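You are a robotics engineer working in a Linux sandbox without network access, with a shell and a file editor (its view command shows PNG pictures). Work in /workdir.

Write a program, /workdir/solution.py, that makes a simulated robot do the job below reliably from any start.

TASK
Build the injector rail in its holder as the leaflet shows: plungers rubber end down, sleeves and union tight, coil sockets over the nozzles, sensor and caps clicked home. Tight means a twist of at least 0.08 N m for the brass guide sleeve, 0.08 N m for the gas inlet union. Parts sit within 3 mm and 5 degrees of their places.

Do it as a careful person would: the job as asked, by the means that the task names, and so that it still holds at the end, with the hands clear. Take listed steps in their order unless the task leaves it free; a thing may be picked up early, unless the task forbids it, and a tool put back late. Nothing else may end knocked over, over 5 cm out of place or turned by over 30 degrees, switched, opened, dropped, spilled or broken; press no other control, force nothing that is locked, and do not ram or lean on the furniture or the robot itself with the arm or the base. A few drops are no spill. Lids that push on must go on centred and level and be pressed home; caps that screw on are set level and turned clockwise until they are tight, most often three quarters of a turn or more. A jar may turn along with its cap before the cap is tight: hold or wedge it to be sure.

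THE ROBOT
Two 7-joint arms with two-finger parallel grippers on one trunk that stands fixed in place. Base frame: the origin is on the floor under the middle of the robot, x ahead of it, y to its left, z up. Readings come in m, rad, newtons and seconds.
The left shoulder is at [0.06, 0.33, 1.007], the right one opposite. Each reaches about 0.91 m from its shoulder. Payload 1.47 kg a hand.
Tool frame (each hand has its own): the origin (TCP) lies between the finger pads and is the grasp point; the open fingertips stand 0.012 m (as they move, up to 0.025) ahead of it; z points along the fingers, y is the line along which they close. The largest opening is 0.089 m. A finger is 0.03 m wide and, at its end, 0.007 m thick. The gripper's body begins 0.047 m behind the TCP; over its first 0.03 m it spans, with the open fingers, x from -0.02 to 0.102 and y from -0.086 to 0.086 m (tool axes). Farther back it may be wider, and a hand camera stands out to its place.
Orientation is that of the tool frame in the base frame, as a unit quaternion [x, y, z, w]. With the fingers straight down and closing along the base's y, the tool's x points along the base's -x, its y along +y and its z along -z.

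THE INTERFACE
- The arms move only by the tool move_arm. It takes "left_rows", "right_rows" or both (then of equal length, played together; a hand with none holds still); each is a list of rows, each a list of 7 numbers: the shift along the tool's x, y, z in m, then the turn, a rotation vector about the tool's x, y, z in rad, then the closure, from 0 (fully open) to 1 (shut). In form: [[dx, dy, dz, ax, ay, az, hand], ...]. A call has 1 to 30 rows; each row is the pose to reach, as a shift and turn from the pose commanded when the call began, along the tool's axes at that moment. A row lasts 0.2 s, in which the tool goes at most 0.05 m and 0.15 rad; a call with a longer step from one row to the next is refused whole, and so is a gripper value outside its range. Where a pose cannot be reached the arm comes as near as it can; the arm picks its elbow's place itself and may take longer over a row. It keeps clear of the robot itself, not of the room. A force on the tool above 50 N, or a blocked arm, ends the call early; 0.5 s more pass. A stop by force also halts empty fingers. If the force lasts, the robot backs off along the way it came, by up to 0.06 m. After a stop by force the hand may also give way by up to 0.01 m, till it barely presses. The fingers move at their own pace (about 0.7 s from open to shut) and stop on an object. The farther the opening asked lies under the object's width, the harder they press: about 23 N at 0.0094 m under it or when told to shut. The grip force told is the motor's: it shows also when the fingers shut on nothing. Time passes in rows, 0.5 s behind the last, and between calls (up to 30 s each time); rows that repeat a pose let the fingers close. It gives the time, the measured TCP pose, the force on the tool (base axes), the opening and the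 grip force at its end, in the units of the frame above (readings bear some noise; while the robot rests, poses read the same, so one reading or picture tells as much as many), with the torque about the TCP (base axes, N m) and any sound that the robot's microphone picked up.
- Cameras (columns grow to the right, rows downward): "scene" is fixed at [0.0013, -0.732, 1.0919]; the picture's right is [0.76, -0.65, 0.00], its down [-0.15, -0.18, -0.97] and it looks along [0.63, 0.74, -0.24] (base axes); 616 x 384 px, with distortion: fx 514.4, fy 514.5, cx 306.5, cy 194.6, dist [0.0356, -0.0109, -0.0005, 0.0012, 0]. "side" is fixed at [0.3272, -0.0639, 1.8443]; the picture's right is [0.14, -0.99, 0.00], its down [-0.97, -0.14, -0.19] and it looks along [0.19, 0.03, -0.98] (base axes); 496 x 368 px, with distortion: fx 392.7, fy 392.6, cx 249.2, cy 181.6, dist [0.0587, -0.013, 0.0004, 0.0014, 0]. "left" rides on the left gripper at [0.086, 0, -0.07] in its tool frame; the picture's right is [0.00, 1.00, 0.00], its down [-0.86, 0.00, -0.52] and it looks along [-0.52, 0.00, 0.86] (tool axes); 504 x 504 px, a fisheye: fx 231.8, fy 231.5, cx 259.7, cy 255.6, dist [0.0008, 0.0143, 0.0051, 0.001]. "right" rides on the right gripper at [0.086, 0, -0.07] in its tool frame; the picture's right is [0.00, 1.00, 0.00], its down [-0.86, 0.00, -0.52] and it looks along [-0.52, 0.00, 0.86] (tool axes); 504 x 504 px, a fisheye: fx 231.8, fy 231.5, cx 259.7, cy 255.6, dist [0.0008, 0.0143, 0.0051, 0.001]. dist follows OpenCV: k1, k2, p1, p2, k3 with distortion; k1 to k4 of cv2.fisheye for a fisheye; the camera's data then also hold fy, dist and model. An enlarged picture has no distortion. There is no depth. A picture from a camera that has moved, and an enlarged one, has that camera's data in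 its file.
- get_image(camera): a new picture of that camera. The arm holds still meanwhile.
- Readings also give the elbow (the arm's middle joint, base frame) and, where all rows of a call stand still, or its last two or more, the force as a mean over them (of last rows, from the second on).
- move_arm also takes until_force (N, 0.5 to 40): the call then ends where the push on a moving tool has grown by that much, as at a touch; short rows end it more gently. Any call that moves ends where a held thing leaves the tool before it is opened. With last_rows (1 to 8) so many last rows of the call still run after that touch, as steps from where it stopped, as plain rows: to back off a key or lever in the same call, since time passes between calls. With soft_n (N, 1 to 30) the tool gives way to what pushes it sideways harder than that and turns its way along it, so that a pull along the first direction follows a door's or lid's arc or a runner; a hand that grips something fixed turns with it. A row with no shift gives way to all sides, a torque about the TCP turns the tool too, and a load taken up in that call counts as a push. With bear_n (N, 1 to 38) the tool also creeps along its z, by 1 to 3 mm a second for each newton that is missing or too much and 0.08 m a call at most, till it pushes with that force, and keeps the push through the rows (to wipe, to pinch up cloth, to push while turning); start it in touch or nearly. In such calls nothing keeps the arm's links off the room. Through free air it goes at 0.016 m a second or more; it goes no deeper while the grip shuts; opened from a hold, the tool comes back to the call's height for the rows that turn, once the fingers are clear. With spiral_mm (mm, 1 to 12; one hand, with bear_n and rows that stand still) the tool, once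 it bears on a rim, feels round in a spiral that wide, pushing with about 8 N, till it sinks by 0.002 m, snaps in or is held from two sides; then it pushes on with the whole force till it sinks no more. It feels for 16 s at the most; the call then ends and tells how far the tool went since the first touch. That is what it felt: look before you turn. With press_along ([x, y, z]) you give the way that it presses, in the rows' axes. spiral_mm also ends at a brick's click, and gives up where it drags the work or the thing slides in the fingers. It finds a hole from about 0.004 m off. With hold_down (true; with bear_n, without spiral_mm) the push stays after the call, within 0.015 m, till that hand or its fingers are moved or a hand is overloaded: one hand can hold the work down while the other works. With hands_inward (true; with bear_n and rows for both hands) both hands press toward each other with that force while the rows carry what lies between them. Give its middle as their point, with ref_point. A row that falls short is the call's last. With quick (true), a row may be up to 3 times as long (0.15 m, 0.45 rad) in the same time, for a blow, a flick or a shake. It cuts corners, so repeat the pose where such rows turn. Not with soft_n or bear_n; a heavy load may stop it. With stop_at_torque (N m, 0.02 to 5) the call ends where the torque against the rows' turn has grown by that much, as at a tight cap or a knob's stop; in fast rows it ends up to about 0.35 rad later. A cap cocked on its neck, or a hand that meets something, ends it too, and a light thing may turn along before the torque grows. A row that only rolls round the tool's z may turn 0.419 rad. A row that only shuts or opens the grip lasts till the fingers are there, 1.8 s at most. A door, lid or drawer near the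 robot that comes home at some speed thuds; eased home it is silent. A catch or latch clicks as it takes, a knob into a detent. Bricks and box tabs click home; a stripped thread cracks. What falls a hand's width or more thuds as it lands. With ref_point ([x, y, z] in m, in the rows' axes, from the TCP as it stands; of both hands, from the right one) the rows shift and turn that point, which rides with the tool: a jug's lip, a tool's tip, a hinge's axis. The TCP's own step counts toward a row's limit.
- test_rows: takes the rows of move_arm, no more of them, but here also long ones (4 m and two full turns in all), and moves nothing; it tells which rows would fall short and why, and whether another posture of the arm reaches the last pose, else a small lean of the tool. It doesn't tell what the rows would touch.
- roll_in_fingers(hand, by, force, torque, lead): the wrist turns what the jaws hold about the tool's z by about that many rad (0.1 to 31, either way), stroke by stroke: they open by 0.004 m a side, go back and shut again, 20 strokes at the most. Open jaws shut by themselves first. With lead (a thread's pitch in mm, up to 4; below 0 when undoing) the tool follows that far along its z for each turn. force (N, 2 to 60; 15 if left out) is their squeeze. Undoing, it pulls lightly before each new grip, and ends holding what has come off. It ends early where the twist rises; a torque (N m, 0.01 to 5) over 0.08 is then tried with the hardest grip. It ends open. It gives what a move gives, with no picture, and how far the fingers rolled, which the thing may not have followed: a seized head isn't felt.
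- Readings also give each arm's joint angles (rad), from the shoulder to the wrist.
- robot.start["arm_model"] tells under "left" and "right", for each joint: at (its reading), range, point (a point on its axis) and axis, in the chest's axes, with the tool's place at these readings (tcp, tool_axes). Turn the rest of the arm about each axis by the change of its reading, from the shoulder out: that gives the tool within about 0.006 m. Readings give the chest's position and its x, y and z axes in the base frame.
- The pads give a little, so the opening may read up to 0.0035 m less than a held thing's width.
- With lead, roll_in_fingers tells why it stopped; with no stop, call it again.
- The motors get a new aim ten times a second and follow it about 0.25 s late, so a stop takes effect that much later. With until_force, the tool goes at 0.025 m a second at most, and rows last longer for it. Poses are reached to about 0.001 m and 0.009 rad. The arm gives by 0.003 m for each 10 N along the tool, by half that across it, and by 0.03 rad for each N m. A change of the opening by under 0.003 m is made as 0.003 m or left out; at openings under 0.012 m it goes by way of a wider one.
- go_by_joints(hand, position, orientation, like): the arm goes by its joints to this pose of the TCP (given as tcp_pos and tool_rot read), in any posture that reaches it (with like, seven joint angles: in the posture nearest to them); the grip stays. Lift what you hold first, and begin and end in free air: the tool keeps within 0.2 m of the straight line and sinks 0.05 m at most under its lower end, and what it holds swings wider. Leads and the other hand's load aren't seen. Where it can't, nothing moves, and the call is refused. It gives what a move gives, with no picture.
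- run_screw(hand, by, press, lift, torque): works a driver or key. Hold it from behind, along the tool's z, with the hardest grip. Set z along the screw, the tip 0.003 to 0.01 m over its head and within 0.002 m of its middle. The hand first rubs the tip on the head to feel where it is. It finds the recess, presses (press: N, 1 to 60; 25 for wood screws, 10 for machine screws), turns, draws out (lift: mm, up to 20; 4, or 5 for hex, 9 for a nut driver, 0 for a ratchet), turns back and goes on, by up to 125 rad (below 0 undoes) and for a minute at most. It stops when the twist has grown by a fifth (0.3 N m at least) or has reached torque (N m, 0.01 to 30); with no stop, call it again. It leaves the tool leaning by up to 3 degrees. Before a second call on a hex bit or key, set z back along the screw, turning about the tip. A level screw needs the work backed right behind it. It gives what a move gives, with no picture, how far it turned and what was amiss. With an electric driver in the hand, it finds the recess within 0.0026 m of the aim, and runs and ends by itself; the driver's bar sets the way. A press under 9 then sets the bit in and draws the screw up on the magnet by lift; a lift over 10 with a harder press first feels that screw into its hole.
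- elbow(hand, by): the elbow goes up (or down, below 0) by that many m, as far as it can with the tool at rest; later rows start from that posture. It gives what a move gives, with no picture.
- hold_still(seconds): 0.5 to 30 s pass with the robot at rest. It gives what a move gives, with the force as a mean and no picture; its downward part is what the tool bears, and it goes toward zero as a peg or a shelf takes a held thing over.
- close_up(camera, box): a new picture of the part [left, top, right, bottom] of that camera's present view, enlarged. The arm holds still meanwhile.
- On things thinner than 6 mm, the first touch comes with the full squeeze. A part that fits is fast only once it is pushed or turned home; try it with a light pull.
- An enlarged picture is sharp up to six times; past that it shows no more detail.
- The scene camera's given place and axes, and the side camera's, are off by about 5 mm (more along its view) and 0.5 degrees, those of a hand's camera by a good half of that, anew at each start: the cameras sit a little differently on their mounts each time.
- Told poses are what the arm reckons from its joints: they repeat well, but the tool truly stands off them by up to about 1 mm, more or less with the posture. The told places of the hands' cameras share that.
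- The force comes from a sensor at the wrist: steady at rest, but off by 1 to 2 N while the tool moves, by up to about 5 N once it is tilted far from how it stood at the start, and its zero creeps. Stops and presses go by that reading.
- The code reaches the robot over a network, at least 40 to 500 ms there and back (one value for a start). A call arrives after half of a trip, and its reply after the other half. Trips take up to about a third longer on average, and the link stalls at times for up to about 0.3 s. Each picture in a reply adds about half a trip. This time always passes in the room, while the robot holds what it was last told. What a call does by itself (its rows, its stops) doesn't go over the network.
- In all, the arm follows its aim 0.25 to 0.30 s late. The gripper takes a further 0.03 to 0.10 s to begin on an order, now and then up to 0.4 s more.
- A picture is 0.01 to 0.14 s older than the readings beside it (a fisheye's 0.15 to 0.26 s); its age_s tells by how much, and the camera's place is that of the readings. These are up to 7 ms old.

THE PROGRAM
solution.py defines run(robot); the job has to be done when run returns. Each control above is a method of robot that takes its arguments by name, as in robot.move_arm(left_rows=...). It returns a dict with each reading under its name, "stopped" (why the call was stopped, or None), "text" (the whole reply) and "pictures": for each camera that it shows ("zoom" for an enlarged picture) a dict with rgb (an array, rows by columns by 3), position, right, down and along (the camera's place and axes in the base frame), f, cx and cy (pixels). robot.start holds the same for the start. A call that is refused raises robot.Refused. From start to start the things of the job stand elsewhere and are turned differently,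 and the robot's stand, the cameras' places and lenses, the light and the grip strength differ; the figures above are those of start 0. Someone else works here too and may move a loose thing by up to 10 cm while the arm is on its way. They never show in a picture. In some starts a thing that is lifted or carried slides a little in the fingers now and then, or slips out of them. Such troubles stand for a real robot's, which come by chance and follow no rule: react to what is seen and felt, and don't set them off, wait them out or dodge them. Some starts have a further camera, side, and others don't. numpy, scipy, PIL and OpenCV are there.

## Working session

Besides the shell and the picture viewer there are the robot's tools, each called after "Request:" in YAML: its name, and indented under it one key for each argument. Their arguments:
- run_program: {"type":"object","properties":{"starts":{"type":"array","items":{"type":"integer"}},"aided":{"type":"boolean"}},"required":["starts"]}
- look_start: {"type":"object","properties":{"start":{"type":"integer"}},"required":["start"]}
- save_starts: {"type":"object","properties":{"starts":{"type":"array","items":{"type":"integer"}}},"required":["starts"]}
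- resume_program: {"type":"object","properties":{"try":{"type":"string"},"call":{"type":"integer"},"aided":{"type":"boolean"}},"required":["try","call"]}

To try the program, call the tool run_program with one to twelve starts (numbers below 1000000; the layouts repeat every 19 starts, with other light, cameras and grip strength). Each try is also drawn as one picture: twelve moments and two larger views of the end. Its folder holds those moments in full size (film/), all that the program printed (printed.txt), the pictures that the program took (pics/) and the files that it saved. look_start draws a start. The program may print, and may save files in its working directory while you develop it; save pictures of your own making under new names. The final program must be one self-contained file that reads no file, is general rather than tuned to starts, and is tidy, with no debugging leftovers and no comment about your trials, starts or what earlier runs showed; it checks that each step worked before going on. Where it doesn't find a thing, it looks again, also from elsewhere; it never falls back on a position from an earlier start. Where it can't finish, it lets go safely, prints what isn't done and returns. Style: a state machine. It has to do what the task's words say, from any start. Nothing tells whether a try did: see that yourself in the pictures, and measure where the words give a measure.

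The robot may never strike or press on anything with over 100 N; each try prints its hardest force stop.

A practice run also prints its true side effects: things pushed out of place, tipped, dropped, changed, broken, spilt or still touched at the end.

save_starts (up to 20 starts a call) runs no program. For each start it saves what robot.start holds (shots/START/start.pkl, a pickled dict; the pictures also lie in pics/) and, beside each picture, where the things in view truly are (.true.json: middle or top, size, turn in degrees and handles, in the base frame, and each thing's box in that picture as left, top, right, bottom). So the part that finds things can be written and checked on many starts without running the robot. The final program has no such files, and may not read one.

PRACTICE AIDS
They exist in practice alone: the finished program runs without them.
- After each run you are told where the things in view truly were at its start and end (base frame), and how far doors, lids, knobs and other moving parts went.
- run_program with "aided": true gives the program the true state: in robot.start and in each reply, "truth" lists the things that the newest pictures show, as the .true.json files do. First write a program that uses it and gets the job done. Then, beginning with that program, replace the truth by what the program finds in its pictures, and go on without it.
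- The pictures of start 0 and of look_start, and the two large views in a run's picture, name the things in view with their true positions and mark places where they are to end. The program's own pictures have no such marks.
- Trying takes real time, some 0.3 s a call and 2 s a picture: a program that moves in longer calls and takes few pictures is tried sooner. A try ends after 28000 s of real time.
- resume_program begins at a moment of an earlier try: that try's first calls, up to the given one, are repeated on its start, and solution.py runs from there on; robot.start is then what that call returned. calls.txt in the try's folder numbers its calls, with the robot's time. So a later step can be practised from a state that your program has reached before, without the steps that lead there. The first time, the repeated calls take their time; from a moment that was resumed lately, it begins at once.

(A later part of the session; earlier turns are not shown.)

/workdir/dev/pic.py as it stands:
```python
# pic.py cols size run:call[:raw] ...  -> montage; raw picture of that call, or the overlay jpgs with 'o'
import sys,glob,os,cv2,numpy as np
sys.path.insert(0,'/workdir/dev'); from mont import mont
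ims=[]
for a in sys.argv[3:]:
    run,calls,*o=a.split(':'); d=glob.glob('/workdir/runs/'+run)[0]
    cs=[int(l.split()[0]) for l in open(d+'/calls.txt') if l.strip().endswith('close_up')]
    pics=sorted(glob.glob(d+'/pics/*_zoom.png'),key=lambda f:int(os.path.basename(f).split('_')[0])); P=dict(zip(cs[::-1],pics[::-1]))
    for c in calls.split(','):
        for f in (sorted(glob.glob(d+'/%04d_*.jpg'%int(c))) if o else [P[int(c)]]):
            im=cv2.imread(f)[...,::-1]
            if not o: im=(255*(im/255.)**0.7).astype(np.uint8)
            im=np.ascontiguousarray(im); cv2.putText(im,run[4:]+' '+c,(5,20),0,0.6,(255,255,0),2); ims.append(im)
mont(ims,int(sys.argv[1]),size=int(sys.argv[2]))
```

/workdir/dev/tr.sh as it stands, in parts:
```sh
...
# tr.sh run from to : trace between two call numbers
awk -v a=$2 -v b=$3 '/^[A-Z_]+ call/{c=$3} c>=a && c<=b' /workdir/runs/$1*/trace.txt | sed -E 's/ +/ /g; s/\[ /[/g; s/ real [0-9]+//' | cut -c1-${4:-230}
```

```bash
cd /workdir && grep -n "inspect\|INSPECT" runs/028_start9/trace.txt; awk '/^INSPECT/{f=1} f' runs/028_start9/trace.txt | sed -E 's/ +/ /g; s/\[ /[/g; s/ real [0-9]+//' | cut -c1-170 | head -50; grep -B12 "in the way of the fingers" runs/028_start8/trace.txt runs/028_start9/trace.txt -h | sed -E 's/ +/ /g; s/\[ /[/g; s/ real [0-9]+//' | cut -c1-190
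```

```text
642:INSPECT call 893 t 1879 real 957
653:!! inspect: the coil C has shifted
692:INSPECT call 945 t 1970 real 1014
INSPECT call 893 t 1879
 test_rows 6 right hand would fall short: row 5, 6 (row 5: joint 7 at its end (1 is at the shoulder); short by 0.006 m and 1.588 rad; another posture of the arm re [0.31 
 test_rows 8 right hand would fall short: row 6, 7, 8 (row 6: joint 7 at its end (1 is at the shoulder); short by 0.005 m and 1.344 rad; another posture of the arm [0.31 
 test_rows 8 right hand would fall short: row 6, 7, 8 (row 6: joint 7 at its end (1 is at the shoulder); short by 0.004 m and 1.082 rad; another posture of the arm [0.31 
 test_rows 8 right hand would fall short: row 6, 7, 8 (row 6: joint 7 at its end (1 is at the shoulder); short by 0.003 m and 0.838 rad; another posture of the arm [0.31 
 work share 0.62 [0.13 0.08 -0.18] [0.01 0.01 0.02]
 measure sensor share 0.69 n 2 first 0.69 d [0.37 0.04 0.41] [0.04 -0.8 1.35]
 measure union share 0.60 n 6 first 0.60 d [-0.49 -0.11 0.15] [-0.27 0.06 -0.16]
 measure coil share 0.72 n 1 first 0.72 d [0. -0.02 -0.14] [-0.58 -0.55 -0.05]
 measure coil share 0.67 n 2 first 0.67 d [-0.31 0.17 -0.14] [-0.61 -0.99 0.5 ]
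 measure coil share 0.65 n 2 first 0.65 d [-0.4 -0.06 -0.18] [-0.6 -0.39 -14.9 ]
!! inspect: the coil C has shifted
 measure coil share 0.69 n 2 first 0.69 d [-0.01 0.03 0.22] [-0.86 -0.37 -0.39]
 measure cap share 0.76 n 1 first 0.76 d [-0.06 -0.09 0.14] [0.19 0.01 -1.11]
 measure cap share 0.73 n 1 first 0.73 d [-0.11 -0.1 0.15] [0.35 -0.21 0.5 ]
 measure cap share 0.76 n 1 first 0.76 d [-0.08 -0.1 -0. ] [0.45 -0.19 -1.75]
 measure cap share 0.75 n 1 first 0.75 d [-0.02 -0.13 0.25] [0.06 0.2 -0.04]
PLAN call 909 t 1902
APPROACH call 909 t 1902 coil [0.63 0.03 0.06] tilt 1 right jaws 1 lean 0 open 56.5 -> [0.48 0.02 0. ]
 measure coil share 0.75 n 1 first 0.75 d [-0.68 -0.13 0.03] [-0.01 -0.03 0.56]
 work share 0.71 [0.31 -0.01 0.15] [-0. 0. 0.02]
GRASP call 915 t 1920
 measure coil share 0.77 n 1 first 0.77 d [0.54 -0.04 0.09] [0.01 0. -0.74]
 919 move_arm {} heard: pop w42.0 [0.6 0.2 -0.5] 
PUT_DOWN call 919 t 1928
 measure coil load share 0.55 n 12 first 0.54 d [-0.6 0.11 -0.2 ] [-0.2 -1.33 0.26]
 923 move_arm {'until_force': 4} TOUCH w42.0 [0.5 0.1 0.1] 
 measure coil share 0.61 n 1 first 0.61 d [0.46 -0.22 -0.26] [-0.02 0.04 0.07]
PLAN call 926 t 1938
APPROACH call 926 t 1938 coil [0.48 0.02 0.02] tilt 0 right jaws 0 lean 0 open 42.0 -> coil C
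 measure coil share 0.53 n 1 first 0.53 d [0.07 -0.2 0.35] [-0.01 0.05 -0.09]
GRASP call 929 t 1944
 measure coil share 0.49 n 1 first 0.49 d [-1.01 0.09 0.14] [-0. 0.06 0.06]
ALIGN call 933 t 1951
 measure coil load share 0.51 n 12 first 0.51 d [0.89 0.4 0.86] [0.1 3.53 0.09]
 work share 0.69 [0.07 0.01 0.14] [0.01 -0. -0.02]
 measure coil load share 0.54 n 12 first 0.54 d [0.2 -0.15 0.26] [0.01 0.38 -0.09]
 work share 0.67 [-0.19 0.22 0.14] [0.01 -0. -0.01]
INSERT call 938 t 1957
 939 move_arm {'until_force': 5} TOUCH w28.1 [0.2 0. -1.7] [-0.05 0.49 11.7 ] [0.18 0.11 -0.1 ]
 measure coil load share 0.56 n 12 first 0.53 d [-1.22 -0.02 1.57] [-0.02 0.93 0.04]
 941 move_arm {'bear_n': 8, 'spiral_mm': 3.5} the right tool went since the first touch: [-0.0006, 0.0003, -0.008] stopped in row 3 (right hand): it sank and bears again,
 measure coil load share 0.65 n 12 first 0.65 d [0.24 -0.04 -0.86] [0.03 -0.27 -0.08]
FASTEN call 942 t 1967
 943 move_arm {} w35.5 [0.6 0.3 0.2] 
 944 move_arm {} w35.5 [0.4 0.2 0.1] 
VERIFY call 944 t 1970
 work share 0.58 [-0.39 0.45 0.5 ] [0.01 0. 0.04]
 measure coil share 0.69 n 2 first 0.69 d [-0.13 -0.52 1.4 ] [0.17 2.74 1.28]
PLAN call 945 t 1970
PUT_DOWN call 253 t 449
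 CHAOS at [0.5 -0.06 0.03]
!! put_down: a sleeve was dropped on purpose
RECOVER call 255 t 452
SEARCH call 257 t 457
 found [('sleeve', array([0.51, -0.08, 0.01]), 96)]
PLAN call 266 t 468
APPROACH call 266 t 468 sleeve [0.51 -0.08 0.01] tilt 96 right jaws 0 lean 50 open 30.0 -> [0.48 -0.06 0. ]
 measure sleeve share 0.80 n 1 first 0.80 d [0.01 -0.34 -0.03] [0.01 0. -0.01]
 work share 0.00 [0. 0. 0.] [0. 0. -0.]
GRASP call 269 t 474
 270 move_arm {'until_force': 6} TOUCH w29.6 [0.4 -1.3 1.6] 
!! grasp: something is in the way of the fingers at a sleeve
--
FASTEN call 743 t 1628
 744 move_arm {} w35.2 [0.8 1.9 0.5] 
 745 move_arm {} w35.5 [0.5 -0.6 0.1] 
VERIFY call 745 t 1631
 work share 0.71 [0.09 0.05 -0.15] [0. 0. -0.01]
 measure coil share 0.81 n 1 first 0.81 d [-1. -0.16 1.55] [0.18 -0.24 0.41]
PLAN call 746 t 1631
APPROACH call 746 t 1631 cap [0.71 0.03 0.01] tilt 0 left jaws 0 lean 0 open 27.8 -> cap A
 measure cap share 0.71 n 1 first 0.71 d [-0.22 0.74 0.75] [0.01 0.01 -3.06]
 work share 0.00 [0. 0. 0.] [-0. 0. 0.]
GRASP call 752 t 1644
 753 move_arm {'until_force': 6} TOUCH w24.5 [-0.2 -0.2 -0.3] 
!! grasp: something is in the way of the fingers at a cap
```

```bash
cd /workdir && awk '/^APPROACH/&&/coil/{f=1} /^INSPECT/{exit} f' runs/028_start9/trace.txt | grep -E "^APPROACH|^!!|CHAOS|found \[\(|heard|TOUCH|^VERIFY" | sed -E 's/ +/ /g; s/\[ /[/g; s/ real [0-9]+//; s/array//' | cut -c1-150 | tail -70; python dev/pic.py 4 400 028_start9:753:o 028_start9:752:o 028_start8:269:o 028_start9:909:o 2>&1 | tail -1; ls runs/028_start9 | grep -E "^0(75[0-9]|9[0-9][0-9])" | head -50 | tr '\n' ' '
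```

```text
APPROACH call 584 t 1350 coil [0.72 -0.09 0.02] tilt 0 right jaws 0 lean 0 open 42.0 -> coil C
 599 move_arm {'until_force': 5} TOUCH w28.1 [0.7 0.6 0.4] [-0.27 0.76 -0.81] [0.17 -0.08 -0.15]
VERIFY call 602 t 1380
APPROACH call 603 t 1380 coil [0.72 0.16 0.02] tilt 0 left jaws 0 lean 0 open 42.0 -> coil D
 618 move_arm {} heard: thud w40.5 [0.6 -0.6 0.6] 
 CHAOS at [0.53 0.32 0.17]
!! align: a coil was dropped on purpose
 found [('coil', ([0.59, 0.27, 0.02]), 0)]
APPROACH call 629 t 1419 coil [0.59 0.27 0.02] tilt 0 left jaws 0 lean 0 open 42.0 -> coil D
VERIFY call 646 t 1452
APPROACH call 647 t 1452 coil [0.7 -0.19 0.02] tilt 0 right jaws 0 lean 0 open 42.0 -> coil B
 662 move_arm {'until_force': 5} TOUCH w28.1 [-0.3 0.2 -3.4] [-0.09 0.54 7.16] [0.19 0.1 -0.06]
VERIFY call 667 t 1494
APPROACH call 668 t 1494 coil [0.55 0.49 0.02] tilt 0 left jaws 0 lean 0 open 42.0 -> coil A
 CHAOS at [0.57 0.47 0.06]
!! grasp: a coil was dropped on purpose
 found [('coil', ([0.55, 0.49, 0.02]), 0)]
APPROACH call 689 t 1532 coil [0.55 0.49 0.02] tilt 0 left jaws 0 lean 0 open 42.0 -> coil A
 CHAOS at [0.53 0.52 0.06]
!! grasp: a coil was dropped on purpose
 found [('coil', ([0.56, 0.49, 0.02]), 0)]
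APPROACH call 710 t 1570 coil [0.56 0.49 0.02] tilt 0 left jaws 0 lean 0 open 42.0 -> coil A
 CHAOS at [0.56 0.46 0.06]
!! grasp: a coil was dropped on purpose
 found [('coil', ([0.58, 0.49, 0.02]), 0)]
APPROACH call 728 t 1600 coil [0.58 0.49 0.02] tilt 0 left jaws 0 lean 0 open 42.0 -> coil A
 742 move_arm {'until_force': 5} TOUCH w28.1 [1.2 -0.4 0.7] [0.08 1.62 -1.4 ] [0.15 0.08 -0.53]
VERIFY call 745 t 1631
APPROACH call 746 t 1631 cap [0.71 0.03 0.01] tilt 0 left jaws 0 lean 0 open 27.8 -> cap A
 753 move_arm {'until_force': 6} TOUCH w24.5 [-0.2 -0.2 -0.3] 
!! grasp: something is in the way of the fingers at a cap
APPROACH call 755 t 1653 cap [0.71 0.03 0.01] tilt 0 left jaws 0 lean 0 open 27.8 -> cap A
 768 move_arm {'until_force': 5} TOUCH w20.1 [1. -0.6 0.1] [0.05 -0.19 4.11] [0.06 -0.11 -0. ]
 770 move_arm {'bear_n': 8, 'spiral_mm': 3.5} the left tool went since the first touch: [-0.0009, 0.0009, -0.0013] heard: snap stopped in row 3 (left 
VERIFY call 773 t 1681
APPROACH call 774 t 1681 cap [0.51 -0.11 0.01] tilt 0 left jaws 0 lean 0 open 33.8 -> cap B
 783 move_arm {} heard: thud w32.0 [0.1 -0.2 0.3] 
 CHAOS at [0.63 0.07 0.11]
!! align: a cap was dropped on purpose
 found [('cap', ([0.59, 0. , 0.01]), 0)]
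APPROACH call 794 t 1710 cap [0.61 -0.2 0.01] tilt 0 right jaws 0 lean 0 open 33.8 -> cap D
 CHAOS at [0.58 -0.22 0.05]
!! grasp: a cap was dropped on purpose
 found [('cap', ([0.61, -0.2 , 0.01]), 0)]
APPROACH call 817 t 1752 cap [0.61 -0.2 0.01] tilt 0 right jaws 0 lean 0 open 33.8 -> cap D
 830 move_arm {'until_force': 5} TOUCH w20.1 [0.2 -0.3 0. ] [-0.27 0.01 4.64] [-0.16 0.06 0. ]
 832 move_arm {'bear_n': 8, 'spiral_mm': 3.5} the right tool went since the first touch: [-0.0002, -0.0016, -0.0063] heard: snap stopped in row 3 (rig
VERIFY call 835 t 1778
APPROACH call 836 t 1778 cap [0.57 0.37 0.01] tilt 0 left jaws 0 lean 0 open 33.8 -> cap B
 851 move_arm {'until_force': 5} TOUCH w19.6 [0.3 -0.1 0.4] [0.64 0.92 3.72] [0.14 -0.1 0. ]
 853 move_arm {'bear_n': 8, 'spiral_mm': 3.5} the left tool went since the first touch: [-0.0005, 0.0006, -0.0055] heard: snap stopped in row 3 (left 
VERIFY call 856 t 1809
APPROACH call 857 t 1809 cap [0.59 0. 0.01] tilt 0 left jaws 0 lean -10 open 33.8 -> [0.48 0.02 0. ]
APPROACH call 860 t 1821 cap [0.59 0. 0.01] tilt 0 right jaws 0 lean -5 open 33.8 -> [0.48 0.02 0. ]
 873 move_arm {'until_force': 4} TOUCH w19.6 [0.2 -0.1 0.5] 
APPROACH call 876 t 1859 cap [0.48 0.02 0.01] tilt 0 right jaws 0 lean 0 open 33.8 -> cap C
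 889 move_arm {'until_force': 5} heard: snap TOUCH w19.6 [1.6 0.6 -0.3] [1.09 -0.14 -0.93] [0.08 -0.5 -0. ]
VERIFY call 892 t 1879
0752_approach_cap_197.jpg 0752_workfail_198.jpg 0758_approach_cap_199.jpg 0758_workfail_200.jpg 0909_inspect_cap_260.jpg 0909_inspect_cap_261.jpg 0909_inspect_cap_262.jpg 0909_inspect_cap_263.jpg 0909_inspect_cap_264.jpg 0909_inspect_cap_265.jpg 0909_inspect_cap_266.jpg 0909_inspect_cap_267.jpg 0909_inspect_cap_268.jpg 0909_inspect_cap_269.jpg 0909_inspect_cap_270.jpg 0909_inspect_cap_271.jpg 0909_inspect_coil_248.jpg 0909_inspect_coil_249.jpg 0909_inspect_coil_250.jpg 0909_inspect_coil_251.jpg 0909_inspect_coil_252.jpg 0909_inspect_coil_253.jpg 0909_inspect_coil_254.jpg 0909_inspect_coil_255.jpg 0909_inspect_coil_256.jpg 0909_inspect_coil_257.jpg 0909_inspect_coil_258.jpg 0909_inspect_coil_259.jpg 0909_inspect_sensor_242.jpg 0909_inspect_sensor_243.jpg 0909_inspect_sensor_244.jpg 0909_inspect_union_245.jpg 0909_inspect_union_246.jpg 0909_inspect_union_247.jpg 0915_approach_coil_272.jpg 0917_grasp_coil_273.jpg 0922_put_down_coil_274.jpg 0926_put_down_coil_275.jpg 0929_approach_coil_276.jpg 0931_grasp_coil_277.jpg 0936_align_coil_278.jpg 0938_align_coil_279.jpg 0940_insert_coil_280.jpg 0942_insert_coil_281.jpg 0945_verify_coil_282.jpg 0954_inspect_cap_301.jpg 0954_inspect_cap_302.jpg 0954_inspect_cap_303.jpg 0954_inspect_cap_304.jpg 0954_inspect_cap_305.jpg 
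```

```bash
cd /workdir && (grep -E "^(751|753) " runs/028_start9/calls.log | sed -E 's/right_[a-z_ ]+: [^;]*;//g';  grep -E "^(268|270) " runs/028_start8/calls.log| sed -E 's/left_[a-z_ ]+: [^;]*;//g') | sed -E 's/chest[^;]*;//g; s/(left|right)_(joint angles|elbow|tool_rot|wrist_torque)[^;]*;//g; s/ +/ /g' | cut -c1-600; python dev/pic.py 4 400 028_start9:752:o 028_start8:269:o && echo ok
```

```text
751 move_arm {'left_rows': 20} | time: 1643.5 ; left_tcp_pos: [0.7121, 0.0318, 0.8056] ; left_wrist_force: [0.6, -0.1, 0.0] ; left_mean force: [0.67, -0.63, 0.08] ; left_width: 0.0275 ; left_finger_force: 0.1 ; left joints allow a turn about the tool's z of: [1.745, -4.538] ; chest axes: [[1.0, 0.0, 0.0], [0.0, 1.0, 0.0], [0.0, 0.0, 1.0]]
753 move_arm {'left_rows': 11, 'until_force': 6} | time: 1646.8 ; left_tcp_pos: [0.7103, 0.033, 0.7728] ; left_wrist_force: [-0.2, -0.2, -0.3] ; left_width: 0.0245 ; left_finger_force: 0.1 ; left joints allow a turn about the tool's z of: [1.92, -4.538] ; stopped in row 10 (left hand): the force on the tool changed by as much as was asked; the commanded pose now lies on the row's line, as far along as the tool got
268 move_arm {'right_rows': 16} | time: 474.1 ; right_tcp_pos: [0.5326, -0.0884, 0.8037] ; right_wrist_force: [0.4, -1.3, 1.8] ; right_mean force: [0.57, -1.34, 1.43] ; right_width: 0.0296 ; right_finger_force: 0.1 ; right joints allow a turn about the tool's z of: [5.76, -0.873] ; chest axes: [[1.0, 0.0, 0.0], [0.0, 1.0, 0.0], [0.0, 0.0, 1.0]]
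270 move_arm {'right_rows': 10, 'until_force': 6} | time: 476.3 ; right_tcp_pos: [0.5326, -0.0889, 0.7831] ; right_wrist_force: [0.4, -1.3, 1.6] ; right_width: 0.0296 ; right_finger_force: 0.0 ; right joints allow a turn about the tool's z of: [5.76, -0.873] ; stopped in row 7 (right hand): the force on the tool changed by as much as was asked; the commanded pose now lies on the row's line, as far along as the tool got
ok
```

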